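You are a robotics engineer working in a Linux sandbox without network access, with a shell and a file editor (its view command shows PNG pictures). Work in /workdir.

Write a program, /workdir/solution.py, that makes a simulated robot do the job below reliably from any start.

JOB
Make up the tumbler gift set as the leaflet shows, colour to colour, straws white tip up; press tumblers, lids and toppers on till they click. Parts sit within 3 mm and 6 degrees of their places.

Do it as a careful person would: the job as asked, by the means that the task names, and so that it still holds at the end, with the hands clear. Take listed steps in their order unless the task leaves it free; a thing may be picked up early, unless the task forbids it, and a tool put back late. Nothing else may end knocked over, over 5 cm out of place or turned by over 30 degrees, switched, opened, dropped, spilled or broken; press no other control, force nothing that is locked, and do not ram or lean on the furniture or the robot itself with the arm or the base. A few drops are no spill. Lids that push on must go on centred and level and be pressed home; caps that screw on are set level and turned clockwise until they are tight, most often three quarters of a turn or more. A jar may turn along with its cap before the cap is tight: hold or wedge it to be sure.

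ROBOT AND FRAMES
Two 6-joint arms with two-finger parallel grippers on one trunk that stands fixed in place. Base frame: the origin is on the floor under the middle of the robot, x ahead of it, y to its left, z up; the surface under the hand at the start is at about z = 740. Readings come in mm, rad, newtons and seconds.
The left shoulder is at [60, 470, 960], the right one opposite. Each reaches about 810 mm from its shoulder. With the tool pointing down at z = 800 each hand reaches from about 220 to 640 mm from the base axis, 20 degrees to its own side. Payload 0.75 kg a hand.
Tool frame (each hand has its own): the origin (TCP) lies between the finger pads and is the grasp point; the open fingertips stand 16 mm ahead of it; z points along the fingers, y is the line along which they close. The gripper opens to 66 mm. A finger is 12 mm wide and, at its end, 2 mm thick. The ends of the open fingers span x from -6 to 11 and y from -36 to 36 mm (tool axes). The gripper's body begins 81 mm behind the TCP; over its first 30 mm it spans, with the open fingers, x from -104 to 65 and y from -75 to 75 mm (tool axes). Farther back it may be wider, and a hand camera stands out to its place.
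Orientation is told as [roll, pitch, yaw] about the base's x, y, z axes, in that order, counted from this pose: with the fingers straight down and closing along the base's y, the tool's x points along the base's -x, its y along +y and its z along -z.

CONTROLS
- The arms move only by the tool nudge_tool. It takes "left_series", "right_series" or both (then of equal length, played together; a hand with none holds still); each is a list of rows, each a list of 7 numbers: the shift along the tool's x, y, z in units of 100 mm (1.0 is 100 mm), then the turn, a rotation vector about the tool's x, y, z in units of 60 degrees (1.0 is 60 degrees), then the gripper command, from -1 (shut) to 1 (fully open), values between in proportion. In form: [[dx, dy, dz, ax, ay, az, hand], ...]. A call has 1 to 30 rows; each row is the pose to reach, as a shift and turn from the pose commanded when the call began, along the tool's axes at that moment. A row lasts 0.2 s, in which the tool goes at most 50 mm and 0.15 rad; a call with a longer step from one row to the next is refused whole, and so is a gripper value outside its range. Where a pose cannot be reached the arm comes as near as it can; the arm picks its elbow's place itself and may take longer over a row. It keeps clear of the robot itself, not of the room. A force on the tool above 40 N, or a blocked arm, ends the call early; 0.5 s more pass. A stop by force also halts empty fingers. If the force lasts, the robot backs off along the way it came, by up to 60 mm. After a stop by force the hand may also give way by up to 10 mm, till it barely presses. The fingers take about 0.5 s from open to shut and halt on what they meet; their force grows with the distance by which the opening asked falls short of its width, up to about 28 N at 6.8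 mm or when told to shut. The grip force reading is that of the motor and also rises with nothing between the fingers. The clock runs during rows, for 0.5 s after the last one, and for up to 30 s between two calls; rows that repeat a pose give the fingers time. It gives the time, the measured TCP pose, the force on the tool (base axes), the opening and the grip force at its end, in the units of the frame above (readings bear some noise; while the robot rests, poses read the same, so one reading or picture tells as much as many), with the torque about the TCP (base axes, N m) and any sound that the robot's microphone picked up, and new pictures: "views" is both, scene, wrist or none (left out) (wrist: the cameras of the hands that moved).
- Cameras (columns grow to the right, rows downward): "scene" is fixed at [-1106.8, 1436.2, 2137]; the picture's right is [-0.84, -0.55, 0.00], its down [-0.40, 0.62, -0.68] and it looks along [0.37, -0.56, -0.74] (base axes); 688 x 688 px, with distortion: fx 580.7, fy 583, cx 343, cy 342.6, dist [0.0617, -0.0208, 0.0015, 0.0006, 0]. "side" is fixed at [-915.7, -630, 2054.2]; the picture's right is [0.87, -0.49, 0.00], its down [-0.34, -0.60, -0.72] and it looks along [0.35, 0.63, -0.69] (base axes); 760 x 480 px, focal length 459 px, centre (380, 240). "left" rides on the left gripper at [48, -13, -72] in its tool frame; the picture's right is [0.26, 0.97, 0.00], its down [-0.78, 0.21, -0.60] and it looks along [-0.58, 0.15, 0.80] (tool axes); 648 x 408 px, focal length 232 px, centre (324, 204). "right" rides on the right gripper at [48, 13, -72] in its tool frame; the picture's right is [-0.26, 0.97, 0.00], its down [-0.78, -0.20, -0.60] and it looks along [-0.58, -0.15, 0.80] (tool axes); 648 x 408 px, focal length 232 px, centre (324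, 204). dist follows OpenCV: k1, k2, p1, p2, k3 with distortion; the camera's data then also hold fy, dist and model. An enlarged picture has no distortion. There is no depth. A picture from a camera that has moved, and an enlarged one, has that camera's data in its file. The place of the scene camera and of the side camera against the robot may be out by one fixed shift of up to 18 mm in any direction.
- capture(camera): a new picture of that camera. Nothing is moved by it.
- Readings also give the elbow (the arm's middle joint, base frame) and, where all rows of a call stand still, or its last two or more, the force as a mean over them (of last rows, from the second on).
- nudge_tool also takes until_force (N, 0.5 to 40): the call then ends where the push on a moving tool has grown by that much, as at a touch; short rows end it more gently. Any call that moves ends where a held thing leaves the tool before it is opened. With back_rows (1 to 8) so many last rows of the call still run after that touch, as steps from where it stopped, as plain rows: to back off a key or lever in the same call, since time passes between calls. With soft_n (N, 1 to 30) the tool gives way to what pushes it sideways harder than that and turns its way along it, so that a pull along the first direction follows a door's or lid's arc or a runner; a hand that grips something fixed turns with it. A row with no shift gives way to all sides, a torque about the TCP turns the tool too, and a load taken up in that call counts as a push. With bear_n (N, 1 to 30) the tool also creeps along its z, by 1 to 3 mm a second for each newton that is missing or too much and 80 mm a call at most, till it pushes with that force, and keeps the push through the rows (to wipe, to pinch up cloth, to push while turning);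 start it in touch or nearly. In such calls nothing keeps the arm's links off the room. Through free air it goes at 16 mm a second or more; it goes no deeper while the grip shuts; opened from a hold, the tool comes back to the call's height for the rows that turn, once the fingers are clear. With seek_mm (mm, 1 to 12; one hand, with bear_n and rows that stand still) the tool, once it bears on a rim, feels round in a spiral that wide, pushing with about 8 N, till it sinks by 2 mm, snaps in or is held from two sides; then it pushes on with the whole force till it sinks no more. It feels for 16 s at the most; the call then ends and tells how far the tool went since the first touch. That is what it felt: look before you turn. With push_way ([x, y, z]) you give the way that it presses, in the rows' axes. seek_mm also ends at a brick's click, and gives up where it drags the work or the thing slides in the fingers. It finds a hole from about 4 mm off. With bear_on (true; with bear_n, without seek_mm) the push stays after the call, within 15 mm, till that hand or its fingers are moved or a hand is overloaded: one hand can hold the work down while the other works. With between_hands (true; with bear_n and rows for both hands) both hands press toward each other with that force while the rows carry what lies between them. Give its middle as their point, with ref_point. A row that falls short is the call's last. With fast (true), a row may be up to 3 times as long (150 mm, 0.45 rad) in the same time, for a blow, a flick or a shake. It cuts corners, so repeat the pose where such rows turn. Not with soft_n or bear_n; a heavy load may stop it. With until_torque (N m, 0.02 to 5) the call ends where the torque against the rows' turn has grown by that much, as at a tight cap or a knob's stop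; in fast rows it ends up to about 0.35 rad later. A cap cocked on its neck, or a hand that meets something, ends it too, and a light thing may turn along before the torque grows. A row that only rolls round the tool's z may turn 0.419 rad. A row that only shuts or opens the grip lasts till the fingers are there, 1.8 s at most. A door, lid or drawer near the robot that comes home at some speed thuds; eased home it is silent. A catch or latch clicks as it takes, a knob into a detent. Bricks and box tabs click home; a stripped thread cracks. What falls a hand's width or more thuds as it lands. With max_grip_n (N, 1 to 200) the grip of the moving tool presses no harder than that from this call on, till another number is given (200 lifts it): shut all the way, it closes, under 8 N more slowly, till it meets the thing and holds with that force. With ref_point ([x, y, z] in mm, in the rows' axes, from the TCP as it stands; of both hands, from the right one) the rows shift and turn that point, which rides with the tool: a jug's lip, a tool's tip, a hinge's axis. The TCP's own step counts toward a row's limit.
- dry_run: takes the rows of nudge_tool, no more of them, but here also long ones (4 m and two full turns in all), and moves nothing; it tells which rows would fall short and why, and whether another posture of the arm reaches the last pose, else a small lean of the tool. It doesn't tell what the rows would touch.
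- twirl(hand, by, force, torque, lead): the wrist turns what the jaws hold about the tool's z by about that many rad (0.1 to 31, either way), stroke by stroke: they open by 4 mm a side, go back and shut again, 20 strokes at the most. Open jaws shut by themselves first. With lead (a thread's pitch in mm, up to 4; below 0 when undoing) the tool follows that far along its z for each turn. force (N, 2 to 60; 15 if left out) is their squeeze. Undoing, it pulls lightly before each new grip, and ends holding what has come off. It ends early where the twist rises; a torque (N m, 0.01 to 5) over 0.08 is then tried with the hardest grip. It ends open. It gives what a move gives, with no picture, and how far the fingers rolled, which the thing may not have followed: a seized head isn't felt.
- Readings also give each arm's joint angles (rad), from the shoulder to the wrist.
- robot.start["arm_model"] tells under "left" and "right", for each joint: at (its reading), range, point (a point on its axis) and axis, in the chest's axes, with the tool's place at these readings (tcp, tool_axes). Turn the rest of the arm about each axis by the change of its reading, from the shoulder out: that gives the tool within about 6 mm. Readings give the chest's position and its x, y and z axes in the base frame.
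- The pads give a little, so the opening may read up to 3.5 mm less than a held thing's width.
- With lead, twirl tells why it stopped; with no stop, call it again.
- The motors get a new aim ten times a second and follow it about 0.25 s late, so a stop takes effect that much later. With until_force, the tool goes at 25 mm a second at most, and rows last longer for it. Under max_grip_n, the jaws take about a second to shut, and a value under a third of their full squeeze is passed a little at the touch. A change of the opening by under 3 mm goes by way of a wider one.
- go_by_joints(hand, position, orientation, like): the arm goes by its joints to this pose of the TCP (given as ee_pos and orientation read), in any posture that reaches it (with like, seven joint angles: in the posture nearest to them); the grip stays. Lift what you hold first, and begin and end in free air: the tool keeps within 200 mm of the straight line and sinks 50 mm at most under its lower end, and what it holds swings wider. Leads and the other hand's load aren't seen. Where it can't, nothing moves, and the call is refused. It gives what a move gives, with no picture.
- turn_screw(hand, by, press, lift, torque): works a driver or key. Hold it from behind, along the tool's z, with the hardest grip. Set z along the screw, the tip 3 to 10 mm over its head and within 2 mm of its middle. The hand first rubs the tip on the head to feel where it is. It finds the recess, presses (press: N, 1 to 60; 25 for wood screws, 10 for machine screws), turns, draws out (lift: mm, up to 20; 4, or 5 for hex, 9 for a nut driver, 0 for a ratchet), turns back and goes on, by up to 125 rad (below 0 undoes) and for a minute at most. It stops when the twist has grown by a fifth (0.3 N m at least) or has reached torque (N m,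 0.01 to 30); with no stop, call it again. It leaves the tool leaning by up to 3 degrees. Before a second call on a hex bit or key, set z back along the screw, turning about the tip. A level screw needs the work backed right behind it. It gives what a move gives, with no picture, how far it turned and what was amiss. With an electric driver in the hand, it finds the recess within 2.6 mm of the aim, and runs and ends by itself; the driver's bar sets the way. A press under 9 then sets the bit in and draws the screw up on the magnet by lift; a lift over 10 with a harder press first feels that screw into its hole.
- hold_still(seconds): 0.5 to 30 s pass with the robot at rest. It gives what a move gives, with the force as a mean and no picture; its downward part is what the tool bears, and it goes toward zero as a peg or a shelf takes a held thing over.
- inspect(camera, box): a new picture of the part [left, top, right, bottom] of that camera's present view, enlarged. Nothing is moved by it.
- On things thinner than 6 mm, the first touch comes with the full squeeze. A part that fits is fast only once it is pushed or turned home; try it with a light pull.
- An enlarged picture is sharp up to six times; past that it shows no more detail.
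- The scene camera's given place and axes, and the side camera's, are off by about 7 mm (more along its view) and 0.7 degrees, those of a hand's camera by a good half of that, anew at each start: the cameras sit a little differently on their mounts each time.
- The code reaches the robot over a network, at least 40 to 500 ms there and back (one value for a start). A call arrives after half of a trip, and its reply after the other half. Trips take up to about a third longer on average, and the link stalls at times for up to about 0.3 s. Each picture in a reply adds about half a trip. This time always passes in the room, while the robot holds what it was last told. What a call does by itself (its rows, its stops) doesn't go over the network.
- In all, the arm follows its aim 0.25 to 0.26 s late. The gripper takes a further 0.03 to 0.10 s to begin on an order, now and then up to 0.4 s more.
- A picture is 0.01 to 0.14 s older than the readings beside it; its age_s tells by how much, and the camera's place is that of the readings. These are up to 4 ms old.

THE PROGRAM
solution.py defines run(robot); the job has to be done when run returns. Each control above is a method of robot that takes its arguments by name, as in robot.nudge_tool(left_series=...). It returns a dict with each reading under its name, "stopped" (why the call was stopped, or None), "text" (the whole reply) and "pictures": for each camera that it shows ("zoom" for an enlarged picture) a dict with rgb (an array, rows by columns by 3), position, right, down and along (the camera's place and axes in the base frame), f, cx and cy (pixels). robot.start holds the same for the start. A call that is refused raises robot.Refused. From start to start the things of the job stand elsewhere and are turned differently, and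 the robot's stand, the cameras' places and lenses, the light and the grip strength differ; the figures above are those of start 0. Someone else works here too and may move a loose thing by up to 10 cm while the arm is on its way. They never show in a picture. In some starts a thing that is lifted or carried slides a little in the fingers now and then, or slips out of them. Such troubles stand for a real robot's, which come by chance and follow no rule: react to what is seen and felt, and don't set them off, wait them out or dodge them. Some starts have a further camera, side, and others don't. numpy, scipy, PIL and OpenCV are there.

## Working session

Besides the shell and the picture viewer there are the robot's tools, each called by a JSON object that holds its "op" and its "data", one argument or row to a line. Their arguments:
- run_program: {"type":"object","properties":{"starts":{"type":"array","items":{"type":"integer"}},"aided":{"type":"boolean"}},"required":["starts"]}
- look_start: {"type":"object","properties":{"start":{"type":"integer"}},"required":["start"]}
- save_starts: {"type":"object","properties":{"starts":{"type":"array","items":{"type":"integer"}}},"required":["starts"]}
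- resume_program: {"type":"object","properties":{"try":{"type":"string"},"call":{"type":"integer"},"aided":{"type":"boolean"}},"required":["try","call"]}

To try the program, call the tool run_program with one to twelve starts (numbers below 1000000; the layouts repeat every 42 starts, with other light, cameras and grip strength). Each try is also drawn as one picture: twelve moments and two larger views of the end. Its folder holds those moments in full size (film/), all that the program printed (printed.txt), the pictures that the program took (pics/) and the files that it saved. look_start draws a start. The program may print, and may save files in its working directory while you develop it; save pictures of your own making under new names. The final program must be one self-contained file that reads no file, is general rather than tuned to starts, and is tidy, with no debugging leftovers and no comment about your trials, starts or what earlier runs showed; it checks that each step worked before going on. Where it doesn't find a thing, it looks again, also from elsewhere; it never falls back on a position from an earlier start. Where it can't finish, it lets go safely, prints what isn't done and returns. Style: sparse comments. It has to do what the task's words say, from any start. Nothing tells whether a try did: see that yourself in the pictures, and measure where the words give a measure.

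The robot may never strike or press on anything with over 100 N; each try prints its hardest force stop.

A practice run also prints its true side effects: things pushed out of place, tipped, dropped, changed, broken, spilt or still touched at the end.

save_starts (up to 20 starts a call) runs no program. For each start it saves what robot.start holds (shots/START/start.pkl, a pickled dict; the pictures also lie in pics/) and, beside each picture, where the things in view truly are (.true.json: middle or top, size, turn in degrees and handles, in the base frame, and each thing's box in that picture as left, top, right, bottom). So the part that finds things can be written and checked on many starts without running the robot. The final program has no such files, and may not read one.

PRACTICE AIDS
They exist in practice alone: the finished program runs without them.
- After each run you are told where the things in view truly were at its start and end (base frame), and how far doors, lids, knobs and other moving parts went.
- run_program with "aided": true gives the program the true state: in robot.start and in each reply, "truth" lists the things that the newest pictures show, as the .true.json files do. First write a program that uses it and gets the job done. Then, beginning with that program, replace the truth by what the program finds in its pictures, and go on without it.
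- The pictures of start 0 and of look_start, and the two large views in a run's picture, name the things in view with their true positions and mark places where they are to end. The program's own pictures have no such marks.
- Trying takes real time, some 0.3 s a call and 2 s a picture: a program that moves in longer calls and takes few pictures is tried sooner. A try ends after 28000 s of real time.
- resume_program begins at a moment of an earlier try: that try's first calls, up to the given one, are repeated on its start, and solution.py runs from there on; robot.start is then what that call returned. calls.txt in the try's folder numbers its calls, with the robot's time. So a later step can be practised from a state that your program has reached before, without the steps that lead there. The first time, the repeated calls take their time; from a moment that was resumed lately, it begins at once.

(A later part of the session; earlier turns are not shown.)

```bash
cd /workdir; ls dev dev/src; wc -l dev/src/*.py dev/*.py; cat dev/build.sh; cat dev/src/0*.py dev/src/1_kin.py
```

```text
dev:
004_start3.poses
004_start8.poses
ba0.py
base.py
build.sh
cal.py
crop.py
d1.py
d2.py
d3.py
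d4.py
dbg.py
e2.py
e3.py
e4.py
fake.py
fing0.py
fing1.py
fk2.py
lib.py
m1.py
m2.py
mont.py
nt.sh
old5.py
ov0.py
rep.py
s1.py
s2.py
s3.py
s4.py
shape.py
sm.py
src
src_009
sv.py
t1.py
t2.py
t3.py
t4.py
t5.py
t6.py
t7.py
tr.py
v1.py
vis0.py

dev/src:
1_kin.py
2_vision.py
3_find.py
4_motion.py
5_pilot.py
6_scout.py
7_job.py
   191 dev/src/1_kin.py
   529 dev/src/2_vision.py
   214 dev/src/3_find.py
   170 dev/src/4_motion.py
   221 dev/src/5_pilot.py
   189 dev/src/6_scout.py
   451 dev/src/7_job.py
   103 dev/ba0.py
    81 dev/base.py
    33 dev/cal.py
     5 dev/crop.py
    10 dev/d1.py
    13 dev/d2.py
    28 dev/d3.py
    11 dev/d4.py
    44 dev/dbg.py
    27 dev/e2.py
    17 dev/e3.py
    21 dev/e4.py
    49 dev/fake.py
    47 dev/fing0.py
    41 dev/fing1.py
     6 dev/fk2.py
    28 dev/lib.py
     8 dev/m1.py
    20 dev/m2.py
    15 dev/mont.py
   375 dev/old5.py
    22 dev/ov0.py
    33 dev/rep.py
     9 dev/s1.py
     8 dev/s2.py
     9 dev/s3.py
    28 dev/s4.py
    37 dev/shape.py
    27 dev/sm.py
    31 dev/sv.py
    11 dev/t1.py
    20 dev/t2.py
    16 dev/t3.py
    30 dev/t4.py
     9 dev/t5.py
    32 dev/t6.py
    23 dev/t7.py
    16 dev/tr.py
    32 dev/v1.py
    65 dev/vis0.py
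  3405 total
#!/bin/bash
cd /workdir; cat dev/src/*.py dev/dbg.py $@ > solution.py; python3 -c "import ast;ast.parse(open('solution.py').read())"
"""Make up the tumbler gift set: boots, tumblers, lids, straws and toppers, colour to colour.

One Kalman filter holds the arms' calibration and the pose of every part. It is fed by fitting
the parts' outlines to the pictures of the hand cameras, and every grasp and fit is steered by it.
"""
import itertools
from collections import namedtuple

import cv2
import numpy as np
from scipy import ndimage
from scipy.spatial import cKDTree
from scipy.spatial.transform import Rotation

# ---------------------------------------------------------------- geometry (mm, rad, N)

TABLE = 740.0
TRAY_FLOOR = 744.0
UP = np.array([0.0, 0.0, 1.0])
DOWN = np.diag([-1.0, 1.0, -1.0])
DEG = np.pi / 180


def norm(v):
    return np.linalg.norm(v, axis=-1)


def unit(v):
    return v / np.maximum(norm(v), 1e-9)[..., None]


def ramp(x, low, high):
    return np.clip((x - low) / (high - low), 0, 1)


def rotation(vector):
    return Rotation.from_rotvec(vector).as_matrix()


def rotvec(matrix):
    return Rotation.from_matrix(matrix).as_rotvec()


def spin(axis, angle):
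    angle = np.asarray(angle, float)
    i, j = (axis + 1) % 3, (axis + 2) % 3
    m = np.zeros(angle.shape + (3, 3))
    m[..., axis, axis] = 1
    m[..., i, i] = m[..., j, j] = np.cos(angle)
    m[..., j, i] = np.sin(angle)
    m[..., i, j] = -np.sin(angle)
    return m


def swing(a, b):
    """The least rotation that takes direction a to direction b."""
    axis = np.cross(a, b)
    return rotation(unit(axis) * np.arctan2(norm(axis), a @ b))


def bearing(v):
    return np.arctan2(v[..., 1], v[..., 0])


def wrapped(angle, period=2 * np.pi):
    return (angle + period / 2) % period - period / 2


def frame(axis):
    """Axes whose z is the given direction and whose y is level."""
    return spin(2, bearing(axis)) @ spin(1, np.arccos(np.clip(axis[..., 2], -1, 1)))


def attitude(yaw, tilt):
    """Tool axes with level jaws; a positive tilt leans the hand towards its camera."""
    return spin(2, yaw) @ spin(1, -np.asarray(tilt)) @ DOWN


def carried(twists, arm):
    """Twists (6 by n) told about a point that lies `arm` farther on."""
    moved = twists.copy()
    moved[:3] += np.cross(twists[3:].T, arm).T
    return moved


# ---------------------------------------------------------------- the arms

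UPPER_ARM, FOREARM, HAND = np.hypot(300, 59.55), 300.0, 199.8
CRANK = np.arctan2(59.55, 300)
LOWEST = np.array([-3.0, -1.75, 0.1, -2.95, 0.24, -2.95])
HIGHEST = np.array([3.0, 1.2, 3.05, 2.95, 2.12, 2.95])
GRIP = np.array([3.5, 0.0, 12.0])

Chain = namedtuple('Chain', 'p R elbow wrist axes')


def shoulder(side):
    return np.array([60.0, -470.0 * side, 960.0])


def forward(side, q):
    waist = spin(2, side * q[..., 0])
    elbow = shoulder(side) + (waist @ spin(1, q[..., 1] + CRANK))[..., 2] * UPPER_ARM
    forearm = waist @ spin(1, q[..., 1] + q[..., 2])
    wrist = elbow + forearm[..., 2] * FOREARM
    rolled = forearm @ spin(2, side * q[..., 3])
    R = rolled @ spin(1, q[..., 4]) @ spin(2, side * q[..., 5])
    axes = np.stack([side * waist[..., 2], waist[..., 1], waist[..., 1],
                     side * forearm[..., 2], rolled[..., 1], side * R[..., 2]], -2)
    return Chain(wrist + R[..., 2] * HAND, R, elbow, wrist, axes)


def inverse(side, p, R):
    """Joint angles with the wrist bent downward; NaN beyond reach."""
    d = p - R[..., 2] * HAND - shoulder(side)
    span = norm(d)
    span = np.where((span > 60) & (span < UPPER_ARM + FOREARM - 0.2), span, np.nan)
    heading = bearing(d)
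    slope = np.arctan2(norm(d[..., :2]), d[..., 2])
    upper = slope - np.arccos((UPPER_ARM ** 2 + span ** 2 - FOREARM ** 2) / (2 * UPPER_ARM * span))
    fore = slope + np.arccos((FOREARM ** 2 + span ** 2 - UPPER_ARM ** 2) / (2 * FOREARM * span))
    m = np.swapaxes(spin(2, heading) @ spin(1, fore), -1, -2) @ R
    return np.stack([side * heading, upper - CRANK, fore - upper + CRANK,
                     side * np.arctan2(m[..., 1, 2], m[..., 0, 2]),
                     np.arccos(np.clip(m[..., 2, 2], -1, 1)),
                     side * np.arctan2(m[..., 2, 1], -m[..., 2, 0])], -1)


def within_limits(q):
    return ((q >= LOWEST) & (q <= HIGHEST)).all(-1)


def levers(side, chain, point):
    """How a point of the hand moves with each joint (... by 6 by 3)."""
    base = np.broadcast_to(shoulder(side), chain.p.shape)
    pivots = np.stack([base, base, chain.elbow] + [chain.wrist] * 3, -2)
    return np.cross(chain.axes, point[..., None, :] - pivots)


def gravity(side, q, payload=0.0):
    """Torque of the arm's weight about each joint, in N m."""
    chain = forward(side, q)
    hand = chain.wrist + chain.R @ np.array([-15.0, 0.0, 90.0])
    masses = ((0.8, (shoulder(side) + 2 * chain.elbow) / 3, 2),
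              (0.74, 0.4 * chain.elbow + 0.6 * chain.wrist, 3), (0.7, hand, 6), (payload, chain.p, 6))
    return sum(-0.00981 * kg * levers(side, chain, centre)[..., 2] * (np.arange(6) < joints)
               for kg, centre, joints in masses)


def camera_mount(side):
    along = unit(np.array([-0.5768, -0.1528 * side, 0.8025]))
    right = np.array([-0.256 * side, 0.9667, 0.0])
    right = unit(right - along * (right @ along))
    return np.array([48.0, 12.7 * side, -72.0]), np.stack([right, np.cross(along, right), along], 1)


# Cross-sections of a finger (x from, x to, y from, y to, z) and the hand's blocks, in tool axes.
FINGER = np.array([[-2, 8, 0, 2.5, 16], [-12.5, 15, 2.5, 15, -14], [-23, 32, 5, 24, -42],
                   [-27, 29, 4, 25, -55], [-23, 18, 3, 26, -81]])
FINGER_EDGES = (((-1.81, 0, 16), (-12.31, 2.88, -14), (-1, -1, 0)),
                ((-1.81, 0, 16), (7.9, 0, 15.9), (0, -1, 1)),
                ((7.87, 2.36, 16), (12.06, 10.61, -4), (1, 1, 1)))


def hand_blocks(side):
    return (((-30, 25), (-75, 75), (-105, -81)), ((-30, 25), (-30, 30), (-210, -105)),
            ((-106, -60), (-24, 24), (-135, -92)), ((-60, -30), (-15, 15), (-135, -105)),
            ((25, 66), (13 * side - 12, 13 * side + 12), (-98, -68)))


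def finger_hulls(gap):
    rings = [[[(x, k * (gap / 2 + y), s[4]) for x in s[:2] for y in s[2:4]] for s in FINGER] for k in (1, -1)]
    return [np.array(a + b) for finger in rings for a, b in zip(finger, finger[1:])]


def finger_points(gap):
    heights = np.r_[np.arange(16, -15, -5), np.arange(-24, -82, -9)]
    sections = np.stack([np.interp(-heights, -FINGER[:, 4], column) for column in FINGER.T], 1)
    return np.array([(x, k * (gap / 2 + y), s[4]) for s in sections for k in (1, -1)
                     for x, y in ((s[0], s[2]), (s[1], s[2]), (s[0], s[3]), (s[1], s[3]),
                                  (s[:2].mean(), s[3]))])


def block_points(side):
    points = []
    for block in hand_blocks(side):
        ticks = [np.linspace(a, b, int((b - a) / 20) + 2) for a, b in block]
        points += [p for p in itertools.product(*ticks) if any(c in ends for c, ends in zip(p, block))]
    return np.array(points)

cat: 'dev/src/0*.py': No such file or directory
```

```bash
cd /workdir; cat dev/src/2_vision.py
```

```text
# ---------------------------------------------------------------- the parts

COLOURS = ('pink', 'teal', 'purple')
HUES = {'pink': (326, 21), 'teal': (177, 19), 'purple': (259, 22), 'wood': (26, 13), 'yellow': (49, 12)}
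RING_PITCH = 86.0

# A part is a stack of tubes about its axis, told from the middle of its underside.
Piece = namedtuple('Piece', 'paint bore radius foot top bevel_foot bevel_top rough x', defaults=(0.0, 0.0, 1.0, 0.0))


def pieces_of(kind, colour):
    if kind == 'stand':
        return [Piece(c, 31.2, 35.3, 22, 30, x=RING_PITCH * (i - 1)) for i, c in enumerate(colour)]
    return {
        'boot': [Piece(colour, 0, 30, 0, 26, 1.5, 0.9)],
        'tumbler': [Piece('swirl', 0, 26.75, 0, 126.7, 1.5), Piece('plain', 24.6, 26.6, 126.7, 130),
                    Piece('mouth', 0, 23.6, 128.9, 129)],
        'lid': [Piece(colour, 0, 27, 8.4, 18), Piece('hidden', 0, 23.3, 0, 8.4)],
        'socket': [Piece('hidden', 5, 8, 0, 30)],
        'straw': [Piece(colour, 0, 4, 0, 145.5, 0.8), Piece('plain', 0, 4.1, 145.5, 164, rough=1.3),
                  Piece('hidden', 0, 3.9, 164, 164.8), Piece('black', 0, 3.0, 164.8, 164.9, rough=1.5)],
        'topper': [Piece(colour, 0, 8.95, 0, 11, 0.3), Piece(colour, 0, 12, 11, 24.2, 2.9, 4.2, 3.0),
                   Piece('yellow', 0, 4.0, 24.6, 26.9, 0, 1.4, 1.5)],
    }[kind]


class Thing:
    def __init__(self, kind, colour, index):
        self.kind, self.colour = kind, colour
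        self.slot = slice(index, index + 6)
        self.pieces = pieces_of(kind, colour)
        self.height = max(piece.top for piece in self.pieces)
        self.radius = max(piece.radius for piece in self.pieces)
        self.p = self.R = self.last = None
        self.holder, self.grasped = None, 0.0
        self.seated = False

    def __str__(self):
        return self.kind if self.kind == 'stand' else f'{self.colour} {self.kind}'


def piece_points(piece, margin=0.0, count=12, heights=2):
    """Rings of points about a piece, in the part's frame."""
    ring = spin(2, np.arange(count) * 2 * np.pi / count)[..., 0] * max(piece.radius + margin, 0)
    return np.vstack([ring + [piece.x, 0, z] for z in np.linspace(piece.foot, piece.top, heights)])


def piece_outline(piece, eye, spacing):
    """Points and outward normals of a piece's silhouette, seen from `eye` in the part's frame."""
    r, a, b = piece.radius, piece.bevel_foot, piece.bevel_top
    bore = piece.bore * (piece.paint in COLOURS)
    corners = [(bore, piece.foot), (r - a, piece.foot), (r, piece.foot + a), (r, piece.top - b), (r - b, piece.top)]
    corners += [(bore + 1.5, piece.top), (bore, piece.top - 1.5)] if bore else [(0, piece.top)]
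    corners = np.array(list(dict.fromkeys(corners)), float)
    faces = unit((np.roll(corners, -1, 0) - corners)[:, ::-1] * [1, -1])
    centre = np.array([piece.x, 0, 0])
    eye = eye - centre
    angles = np.linspace(0, 2 * np.pi, int(np.clip(2 * np.pi * r / spacing, 16, 72)), endpoint=False)
    radial = np.stack([np.cos(angles), np.sin(angles), 0 * angles], 1)
    points, normals = [], []
    for i, (reach, z) in enumerate(corners):
        if reach > 0:
            ring = reach * radial + z * UP
            before, after = (f[0] * radial + f[1] * UP for f in (faces[i - 1], faces[i]))
            s, t = ((eye - ring) * before).sum(1), ((eye - ring) * after).sum(1)
            points.append(ring[s * t < 0])
            normals.append((before * abs(t)[:, None] + after * abs(s)[:, None])[s * t < 0])
    length = piece.top - b - piece.foot - a
    if norm(eye[:2]) > r + 1 and length > 2:
        count = int(np.clip(length / spacing, 1, 30))
        heights = piece.foot + a + (np.arange(count) + 0.5) * length / count
        for way in (1, -1):
            angle = np.arctan2(eye[1], eye[0]) + way * np.arccos(r / norm(eye[:2]))
            out = np.array([np.cos(angle), np.sin(angle), 0])
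            points.append(r * out + np.outer(heights, UP))
            normals.append(np.tile(out, (count, 1)))
    return np.concatenate(points) + centre, unit(np.concatenate(normals))


def first_hits(eye, rays, tubes, skip=None):
    """Index of the tube that each ray meets first, or -1."""
    centre = np.array([p + R[:, 0] * piece.x for _, piece, p, R in tubes])
    axis = np.array([R[:, 2] for *_, R in tubes])
    bore, radius, foot, top = np.array([piece[1:5] for _, piece, *_ in tubes], float).T
    offset = eye - centre
    height, climb = (offset * axis).sum(1), rays @ axis.T + 1e-12
    a, b = 1 - climb ** 2 + 1e-12, rays @ offset.T - height * climb
    c = (offset ** 2).sum(1) - height ** 2
    ends = (foot - height) / climb, (top - height) / climb
    with np.errstate(invalid='ignore'):
        outer, inner = (np.sqrt(b * b - a * (c - r ** 2)) for r in (radius, bore))
        enter = np.maximum(np.minimum(*ends), (-b - outer) / a)
        leave = np.minimum(np.maximum(*ends), (-b + outer) / a)
        enter = np.where(abs(enter * a + b) < inner, (-b + inner) / a, enter)
        enter = np.where((enter < leave) & (enter > 0) & (np.arange(len(tubes)) != skip), enter, np.inf)
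    return np.where(np.isfinite(enter.min(1)), enter.argmin(1), -1)


# ---------------------------------------------------------------- pictures


def tint(image, colour):
    a = image[..., 0] - (image[..., 1] + image[..., 2]) / 2
    b = (image[..., 1] - image[..., 2]) * 0.866
    chroma = np.hypot(a, b)
    hue, width = HUES[colour]
    off = abs((np.arctan2(b, a) / DEG - hue + 180) % 360 - 180)
    return ramp(off, 1.3 * width, 0.7 * width) * ramp(chroma / (image.max(-1) + 1), 0.15, 0.3) * ramp(chroma, 6, 14)


def white_balance(rgb):
    image = rgb.astype(np.float32)
    high, low = image.max(2), image.min(2)
    grey = image[(high > 90) & (high < 245) & (high - low < 0.25 * high)]
    if len(grey) < 500:
        return np.ones(3, np.float32)
    return 1 / np.median(grey / grey.mean(1, keepdims=True), 0)


def sample(image, uv):
    uv = uv.astype(np.float32)
    return cv2.remap(image, uv[..., 0], uv[..., 1], cv2.INTER_LINEAR, borderMode=cv2.BORDER_REPLICATE)


class View:
    """A hand camera's picture. The filter keeps its place p and axes R up to date."""

    def __init__(self, arm, picture):
        self.arm, self.q = arm, arm.q.copy()
        self.image = picture['rgb'].astype(np.float32) * arm.balance
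        self.f = picture['f']
        self.centre = np.array([picture['cx'], picture['cy']]) - 0.5
        self.p = self.R = self.free = None
        self.tints = {}

    def tint(self, colour):
        if colour not in self.tints:
            self.tints[colour] = tint(cv2.GaussianBlur(self.image, (0, 0), 0.7), colour).astype(np.float32)
        return self.tints[colour]

    def field(self, paint, colour, scale):
        """A picture that is high where the paint shows."""
        if paint == 'mouth':
            return -5 * np.log(self.image.mean(2) + 15)
        if paint == 'black':
            return ramp(self.image.max(2), 90, 45)
        if paint == 'swirl':
            size = 2 * int(5 * scale) + 3
            return cv2.morphologyEx(self.tint(colour), cv2.MORPH_CLOSE, np.ones((size, size), np.uint8))
        return self.tint(paint)

    def depth(self, points):
        return (points - self.p) @ self.R[:, 2]

    def project(self, points):
        d = (points - self.p) @ self.R
        return self.centre + self.f * d[..., :2] / np.maximum(d[..., 2:], 1)

    def mask(self, hulls):
        """Mark as hidden what is dark and lies where the hands should be."""
        hands = np.zeros(self.image.shape[:2], np.uint8)
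        for hull in hulls:
            if self.depth(hull).max() > 10:
                corners = np.clip(self.project(hull), -20000, 20000).astype(np.int32)
                cv2.fillConvexPoly(hands, cv2.convexHull(corners), 1)
        smooth = cv2.blur(self.image, (3, 3))
        hidden = cv2.dilate(hands, np.ones((5, 5))) & (smooth.max(2) < 85) & (np.ptp(smooth, axis=2) < 40)
        hidden[[0, -1]] = hidden[:, [0, -1]] = 1
        self.free = 1 - cv2.dilate(hidden, np.ones((9, 9))).astype(np.float32)

    def read(self, picture, points):
        """The picture's values at points in space; zero outside it."""
        uv = np.rint(np.clip(self.project(points), 0, np.array(picture.shape[1::-1]) - 1)).astype(int)
        return picture[uv[..., 1], uv[..., 0]] * self.free[uv[..., 1], uv[..., 0]] * (self.depth(points) > 20)

    def sees(self, points):
        return self.read(self.free, points) > 0

    def edges(self, uv, normal, paint, colour, window, scale):
        """Offsets along the normals to the best edge of that paint, and where one was found."""
        margin = int(max(7, 6.5 * scale))
        steps = np.arange(-round(2 * window) - margin, round(2 * window) + margin + 1) / 2
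        lines = uv[:, None] + steps[:, None] * normal[:, None]
        tangent = (normal[:, ::-1] * [1, -1])[:, None]
        strip = sum(sample(self.image, lines + k * tangent) for k in (-1, 0, 1)) / 3
        change = 2 * np.gradient(strip, axis=1)
        rise = change.mean(2)
        whole = np.sqrt(((change - rise[..., None]) ** 2).sum(2) + 0.3 * rise ** 2)
        own = tint(strip, paint if paint in HUES else colour or 'wood')

        def at(values, *shifts):
            return np.max([values[:, margin + k:len(steps) - margin + k] for k in shifts], 0)

        def calm(way):
            return 1 / (1 + (at(whole, *way * np.arange(5, margin)) / 3.5) ** 2)

        strength = np.maximum(at(rise, 0), 0) / 2 if paint == 'black' else at(whole, 0)
        if paint in HUES:
            score = at(own, -3, -5) * at(1 - own, 5, 6)
        elif paint == 'black':
            score = ramp(at(strip.max(2), -4), 80, 50)
        elif paint == 'mouth':
            score = 2 * calm(-1) * ramp(at(strip.max(2), -5), 160, 100)
        elif paint == 'swirl':
            score = 1.5 * calm(1) * (1 - at(own, 5))
        else:
            score = np.maximum(1.5 * calm(1), at(own, 5)) * (1 - at(own, -5))
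        steps = steps[margin:-margin]
        score = score * strength * np.exp(-0.5 * (steps / window) ** 2)
        score[:, 1:-1] *= (strength[:, 1:-1] >= strength[:, 2:]) & (strength[:, 1:-1] >= strength[:, :-2])
        best, rows = score[:, 1:-1].argmax(1) + 1, np.arange(len(uv))
        a, b, c = (strength[rows, best + k] for k in (-1, 0, 1))
        return steps[best] + 0.25 * np.clip((a - c) / (a - 2 * b + c - 1e-6), -1, 1), score[rows, best] > 2.5

    def best_shift(self, uv, normal, field, spread, width):
        """The shift in the picture that puts `field` inside an outline and not outside it."""
        reach = min(3 * np.sqrt(np.linalg.eigvalsh(spread)[-1]) + 1, 60)
        ticks = np.linspace(-reach, reach, 2 * int(min(reach, 20)) + 1)
        shifts = np.stack(np.meshgrid(ticks, ticks), -1).reshape(-1, 2)
        width = max(width, 0.6 * (ticks[1] - ticks[0]))
        field = cv2.GaussianBlur(field, (0, 0), 0.6 * width)
        points = uv + shifts[:, None]
        score = np.clip(sample(field, points - width * normal) - sample(field, points + width * normal), -1, 1).mean(1)
        unlikely = (shifts @ np.linalg.inv(spread + np.eye(2)) * shifts).sum(1)
        return shifts[(score - 0.008 * unlikely).argmax()]


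# ---------------------------------------------------------------- the filter

ARM_SPREAD = np.r_[np.array([0.8, 0.8, 0.8, 2.5, 2.5, 3.0]) * DEG, np.array([0.1, 0.15, 0.4, 0.4]) * DEG,
                   4, 4, 4, [0.25 * DEG] * 3, [0.9] * 3, [0.18 * DEG] * 3]
OFFSET, FLEX, MOUNT, DRIFT = slice(0, 6), slice(6, 10), slice(10, 16), slice(16, 22)

Outline = namedtuple('Outline', 'paint points normals rough', defaults=(1.0,))
Fit = namedtuple('Fit', 'seen share surprise')
MATCH = 0.45


def matches(fit, least=MATCH):
    return fit.seen >= 8 and fit.share > least and fit.surprise < 40


class World:
    """Each arm's joint offsets, flex, camera mount and drift, and the pose of every thing."""

    def __init__(self, arms):
        self.arms = arms
        self.things = []
        self.x = np.zeros(2 * len(ARM_SPREAD))
        self.P = np.diag(np.tile(ARM_SPREAD, 2) ** 2)
        self.drifted_at = {arm: arm.q for arm in arms}

    def add(self, kind, colour):
        thing = Thing(kind, colour, len(self.x))
        self.x, self.P = np.pad(self.x, (0, 6)), np.pad(self.P, (0, 6))
        self.things.append(thing)
        return thing

    def known(self):
        return [thing for thing in self.things if thing.p is not None]

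    def part(self, arm, which):
        start = self.arms.index(arm) * len(ARM_SPREAD)
        return slice(start + which.start, start + which.stop)

    def bend(self, arm, q):
        load = gravity(arm.side, q)
        return self.x[self.part(arm, OFFSET)] + load * np.pad(self.x[self.part(arm, FLEX)], 1)

    def chain(self, arm, q):
        """Where the arm truly is when its joints read q."""
        chain = forward(arm.side, q + self.bend(arm, q))
        drift = self.x[self.part(arm, DRIFT)]
        return chain._replace(p=chain.p + drift[:3], R=rotation(drift[3:]) @ chain.R)

    def tool(self, arm):
        return self.chain(arm, arm.q)[:2]

    def joints(self, arm, p, R):
        """The readings at which the tool truly has this pose."""
        drift = self.x[self.part(arm, DRIFT)]
        true = inverse(arm.side, p - drift[:3], rotation(-drift[3:]) @ R)
        return true - self.bend(arm, true - self.bend(arm, true))

    def camera(self, arm, q):
        p, R = self.chain(arm, q)[:2]
        place, axes = camera_mount(arm.side)
        mount = self.x[self.part(arm, MOUNT)]
        return p + R @ (place + mount[:3]), R @ rotation(mount[3:]) @ axes

    def local(self, thing):
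        change = self.x[thing.slot]
        return thing.p + change[:3], rotation(change[3:]) @ thing.R

    def pose(self, thing):
        p, R = self.local(thing)
        if thing.holder:
            at, axes = self.tool(thing.holder)
            return at + axes @ p, axes @ R
        return p, R

    def point(self, thing, height):
        p, R = self.pose(thing)
        return p + R[:, 2] * height

    def solid(self, thing, margin=0.0):
        """Points whose convex hull holds the thing."""
        p, R = self.pose(thing)
        if thing.kind == 'stand':
            return p + np.array(list(itertools.product((-130, 130), (-61, 61), (0, 30)))) @ R.T
        return p + np.vstack([piece_points(piece, margin) for piece in thing.pieces]) @ R.T

    def put(self, thing, p, R, spread, holder=None, pivot=0.0):
        """Start a thing's estimate afresh, in the base frame or in the holder's tool frame."""
        thing.p, thing.R, thing.holder = np.array(p, float), R, holder
        self.x[thing.slot] = self.P[thing.slot] = self.P[:, thing.slot] = 0
        self.loosen(thing, spread, pivot)

    def tie(self, thing, base, p, spread, pivot=0.0):
        """Stand a thing upright at p, with an estimate that follows that of its base."""
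        self.put(thing, p, np.eye(3), spread, pivot=pivot)
        follow = carried(np.eye(6), p - self.pose(base)[0])
        self.P[thing.slot] += follow @ self.P[base.slot]
        self.P[:, thing.slot] += self.P[:, base.slot] @ follow.T

    def forget(self, thing):
        thing.last = self.point(thing, thing.height / 2)
        thing.p, thing.holder, thing.seated = None, None, False

    def loosen(self, thing, spread, pivot=0.0):
        twists = carried(np.diag(np.array(spread, float) * [1, 1, 1, DEG, DEG, DEG]), -pivot * thing.R[:, 2])
        self.P[thing.slot, thing.slot] += twists @ twists.T

    def jostle(self, things, spread):
        """These things may have shifted as one."""
        shifts = np.zeros((len(self.x), 2))
        for thing in things:
            shifts[thing.slot][:2] = spread * np.eye(2)
        self.P += shifts @ shifts.T

    def drift(self, arm, q, at_least=0.0):
        """The part of the arm's error that no model holds is renewed as the arm moves."""
        before, now = forward(arm.side, self.drifted_at[arm]), forward(arm.side, q)
        way = norm(now.p - before.p) + 200 * norm(rotvec(now.R @ before.R.T))
        keep = np.exp(-max(way + 4, at_least) / 250)
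        part = self.part(arm, DRIFT)
        self.x[part] *= keep
        self.P[part] *= keep
        self.P[:, part] *= keep
        self.P[part, part] += np.diag(ARM_SPREAD[DRIFT] ** 2) * (1 - keep ** 2)
        self.drifted_at[arm] = q

    def hand_twists(self, arm, q, point):
        chain = self.chain(arm, q)
        joints = np.vstack([levers(arm.side, chain, point).T, chain.axes.T])
        twists = np.zeros((6, len(self.x)))
        twists[:, self.part(arm, OFFSET)] = joints
        twists[:, self.part(arm, FLEX)] = (joints * gravity(arm.side, q))[:, 1:5]
        twists[:, self.part(arm, DRIFT)] = carried(np.eye(6), point - chain.p)
        return twists, np.kron(np.eye(2), chain.R)

    def thing_twists(self, thing, point):
        twists, turned = np.zeros((6, len(self.x))), np.eye(6)
        if thing.holder:
            twists, turned = self.hand_twists(thing.holder, thing.holder.q, point)
        twists[:, thing.slot] = carried(turned, point - self.pose(thing)[0])
        return twists

    def twists(self, view, thing, point):
        """How a thing (None: the camera's own fingers) moves against the camera with the state."""
        twists, turned = self.hand_twists(view.arm, view.q, point)
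        twists = self.thing_twists(thing, point) - twists if thing else 0 * twists
        twists[:, self.part(view.arm, MOUNT)] = -carried(turned, point - view.p)
        return twists

    def doubt(self, thing, base, point):
        """Size and heading of the greatest level uncertainty between two things at a point."""
        twists = (self.thing_twists(thing, point) - self.thing_twists(base, point))[:2]
        sizes, ways = np.linalg.eigh(twists @ self.P @ twists.T)
        return np.sqrt(sizes[1]), np.arctan2(ways[1, 1], ways[0, 1])

    def aim(self, view):
        view.p, view.R = self.camera(view.arm, view.q)

    def view(self, arm, picture):
        view = View(arm, picture)
        self.aim(view)
        hulls = []
        for other in self.arms:
            chain = self.chain(other, other.q)
            parts = finger_hulls(other.gap)
            if other is not arm:
                parts += [np.array(list(itertools.product(*block))) for block in hand_blocks(other.side)]
                parts = [part + 4 * np.sign(part - part.mean(0)) for part in parts]
            hulls += [chain.p + part @ chain.R.T for part in parts]
        view.mask(hulls)
        return view

    def outlines(self, view, thing):
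        """The stretches of a thing's silhouette that nothing hides and that stand out."""
        tubes = [(other, piece, *pose) for other in self.known() for pose in [self.pose(other)]
                 for piece in other.pieces]
        shades = np.array([other.colour if piece.paint == 'swirl' else piece.paint
                           for other, piece, *_ in tubes] + [''])
        found = []
        for i, (other, piece, p, R) in enumerate(tubes):
            if other is not thing or piece.paint == 'hidden':
                continue
            pixel = max(view.depth(p + R @ [piece.x, 0, (piece.foot + piece.top) / 2]), 40) / view.f
            if piece.paint == 'plain' and pixel > 0.8 or piece.radius < 3 * pixel:
                continue
            points, normals = piece_outline(piece, (view.p - p) @ R, 5 * pixel)
            points, normals = p + points @ R.T, normals @ R.T
            inner = first_hits(view.p, unit(points - normals - view.p), tubes)
            outer = first_hits(view.p, unit(points + max(1.5, 3 * pixel) * normals - view.p), tubes,
                               None if piece.bore else i)
            keep = view.sees(points) & (inner == i) & (shades[outer] != shades[i])
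            if piece.paint == 'swirl':
                keep &= (shades[outer] != 'plain') & (shades[outer] != 'mouth')
            if keep.any():
                found.append(Outline(piece.paint, points[keep], normals[keep], piece.rough))
        return found

    def finger_outlines(self, view):
        p, R = self.chain(view.arm, view.q)[:2]
        found = []
        for (a, b, out), way in itertools.product(FINGER_EDGES, (1, -1)):
            a, b = (p + R @ ((np.array(end) + [0, view.arm.gap / 2, 0]) * [1, way, 1]) for end in (a, b))
            normal = unit(np.cross(a - view.p, b - view.p))
            normal *= np.sign(normal @ R @ (np.array(out) * [1, way, 1]))
            found.append(Outline('black', a + np.outer(np.linspace(0.12, 0.88, 8), b - a), np.tile(normal, (8, 1))))
        return found

    def fit(self, view, thing, least=MATCH):
        """Fit a thing's outline to a picture; a fit that matches updates the filter."""
        before = self.x.copy()
        result, update = Fit(0, 0.0, 0.0), None
        for window in (None, 4, 2.5, 2):
            self.aim(view)
            outlines = self.outlines(view, thing) if thing else self.finger_outlines(view)
            seen = sum(len(o.points) for o in outlines)
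            if seen < 6:
                result = Fit(seen, 0.0, 0.0)
                break
            origin = self.pose(thing)[0] if thing else view.p
            twists = self.twists(view, thing, origin)
            spread = twists @ self.P @ twists.T
            rows = self.edge_rows(view, thing, outlines, origin, spread, window)
            if rows is None:
                continue
            in_hand = thing is not None and thing.holder is view.arm
            depth = (self.point(thing, thing.grasped) - view.p) * 0.3 / thing.radius if in_hand else np.zeros(3)
            information, pull, share = solve_edges(rows, spread, twists @ (self.x - before), depth)
            gain = np.linalg.inv(np.eye(6) + information @ spread)
            self.x = before + self.P @ twists.T @ gain @ pull
            result = Fit(seen, share, gain @ pull @ spread @ gain @ pull)
            update = self.P @ twists.T, gain @ information
        if matches(result, least):
            self.P = self.P - update[0] @ update[1] @ update[0].T
            self.P = (self.P + self.P.T) / 2
        else:
            self.x = before
        self.aim(view)
        return result

    def edge_rows(self, view, thing, outlines, origin, spread, window):
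        """For each outline: offsets in pixels, their gradients, validity, scale and roughness."""
        rows = []
        if not window and any(o.paint == 'mouth' and len(o.points) > 25 for o in outlines):
            outlines = [o for o in outlines if o.paint == 'mouth']
        for paint, points, normals, rough in outlines:
            uv, normal = view.project(points), unit((normals @ view.R)[:, :2])
            d = (points - view.p) @ view.R
            scale = view.f / np.median(d[:, 2])
            slope = np.c_[normal, -(normal * d[:, :2]).sum(1) / d[:, 2]] * view.f / d[:, 2:] @ view.R.T
            gradient = np.c_[slope, np.cross(points - origin, slope)]
            if window:
                offsets, found = view.edges(uv, normal, paint, thing and thing.colour,
                                            window * max(1, scale / 2.5), scale)
            elif thing and paint not in ('plain', 'yellow') and len(uv) >= 6:
                across = scale * view.R[:, :2].T @ carried(np.eye(6), points.mean(0) - origin)[:3]
                shift = view.best_shift(uv, normal, view.field(paint, thing.colour, scale),
                                        across @ spread @ across.T, 1.2 if thing.kind == 'stand' else 2.0)
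                offsets, found, scale = normal @ shift, np.ones(len(uv), bool), 2 * scale + 6
            else:
                continue
            rows.append((offsets, gradient, found, scale * rough, rough))
        return rows or None

    def find_mount(self, view):
        """Place the camera on its hand by the edges of the open fingers."""
        ticks = np.arange(-14, 14.1, 1.5)
        shifts = np.array(list(itertools.product(ticks, repeat=3)))
        R = self.chain(view.arm, view.q).R
        dark = cv2.GaussianBlur(ramp(view.image.max(2), 95, 55).astype(np.float32), (0, 0), 1.5)
        score = -0.013 * (shifts ** 2).sum(1)
        for _, points, normals, _ in self.finger_outlines(view):
            uv, normal = view.project(points - (shifts @ R.T)[:, None]), unit((normals @ view.R)[:, :2])
            score += (sample(dark, uv - 3 * normal) - sample(dark, uv + 3 * normal)).sum(1)
        self.x[self.part(view.arm, MOUNT)][:3] += shifts[score.argmax()]
        return matches(self.fit(view, None))


def solve_edges(rows, spread, moved, depth):
    """Robustly boil edge offsets down to information on the relative pose.

    Each outline may be a little off and a little fat or thin, and the whole may seem off by `depth`.
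    """
    offsets, gradient, found = (np.concatenate([row[k] for row in rows]) for k in range(3))
    group = np.concatenate([np.full(len(row[0]), i) for i, row in enumerate(rows)])
    scales, rough = np.array([row[3:] for row in rows]).T
    slack = np.c_[0.12 * rough[group, None] * gradient[:, :3], (0.25 + 0.08 * scales)[group]]
    slack = (slack[:, None] * np.eye(len(rows))[group][..., None]).reshape(len(group), -1)
    slack = np.c_[slack, gradient[:, :3] @ depth]
    design, wanted = np.c_[gradient, slack], offsets + gradient @ moved
    tolerance = np.maximum(0.9, 0.3 * scales)[group]
    base = found / (0.55 * tolerance) ** 2 / np.maximum(1, np.bincount(group) / 14)[group]
    misfit = offsets / 2
    for _ in range(4):
        weight = base / (1 + (misfit / tolerance) ** 2) ** 2
        square, pull = design.T @ (design * weight[:, None]), design.T @ (weight * wanted)
        loose = np.linalg.inv(square[6:, 6:] + np.eye(slack.shape[1]))
        information = square[:6, :6] - square[:6, 6:] @ loose @ square[6:, :6]
        firm = pull[:6] - square[:6, 6:] @ loose @ pull[6:]
        step = spread @ np.linalg.solve(np.eye(6) + information @ spread, firm)
        misfit = wanted - design @ np.r_[step, loose @ (pull[6:] - square[6:, :6] @ step)]
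    return information, firm, (found & (abs(misfit) < tolerance)).mean()
```

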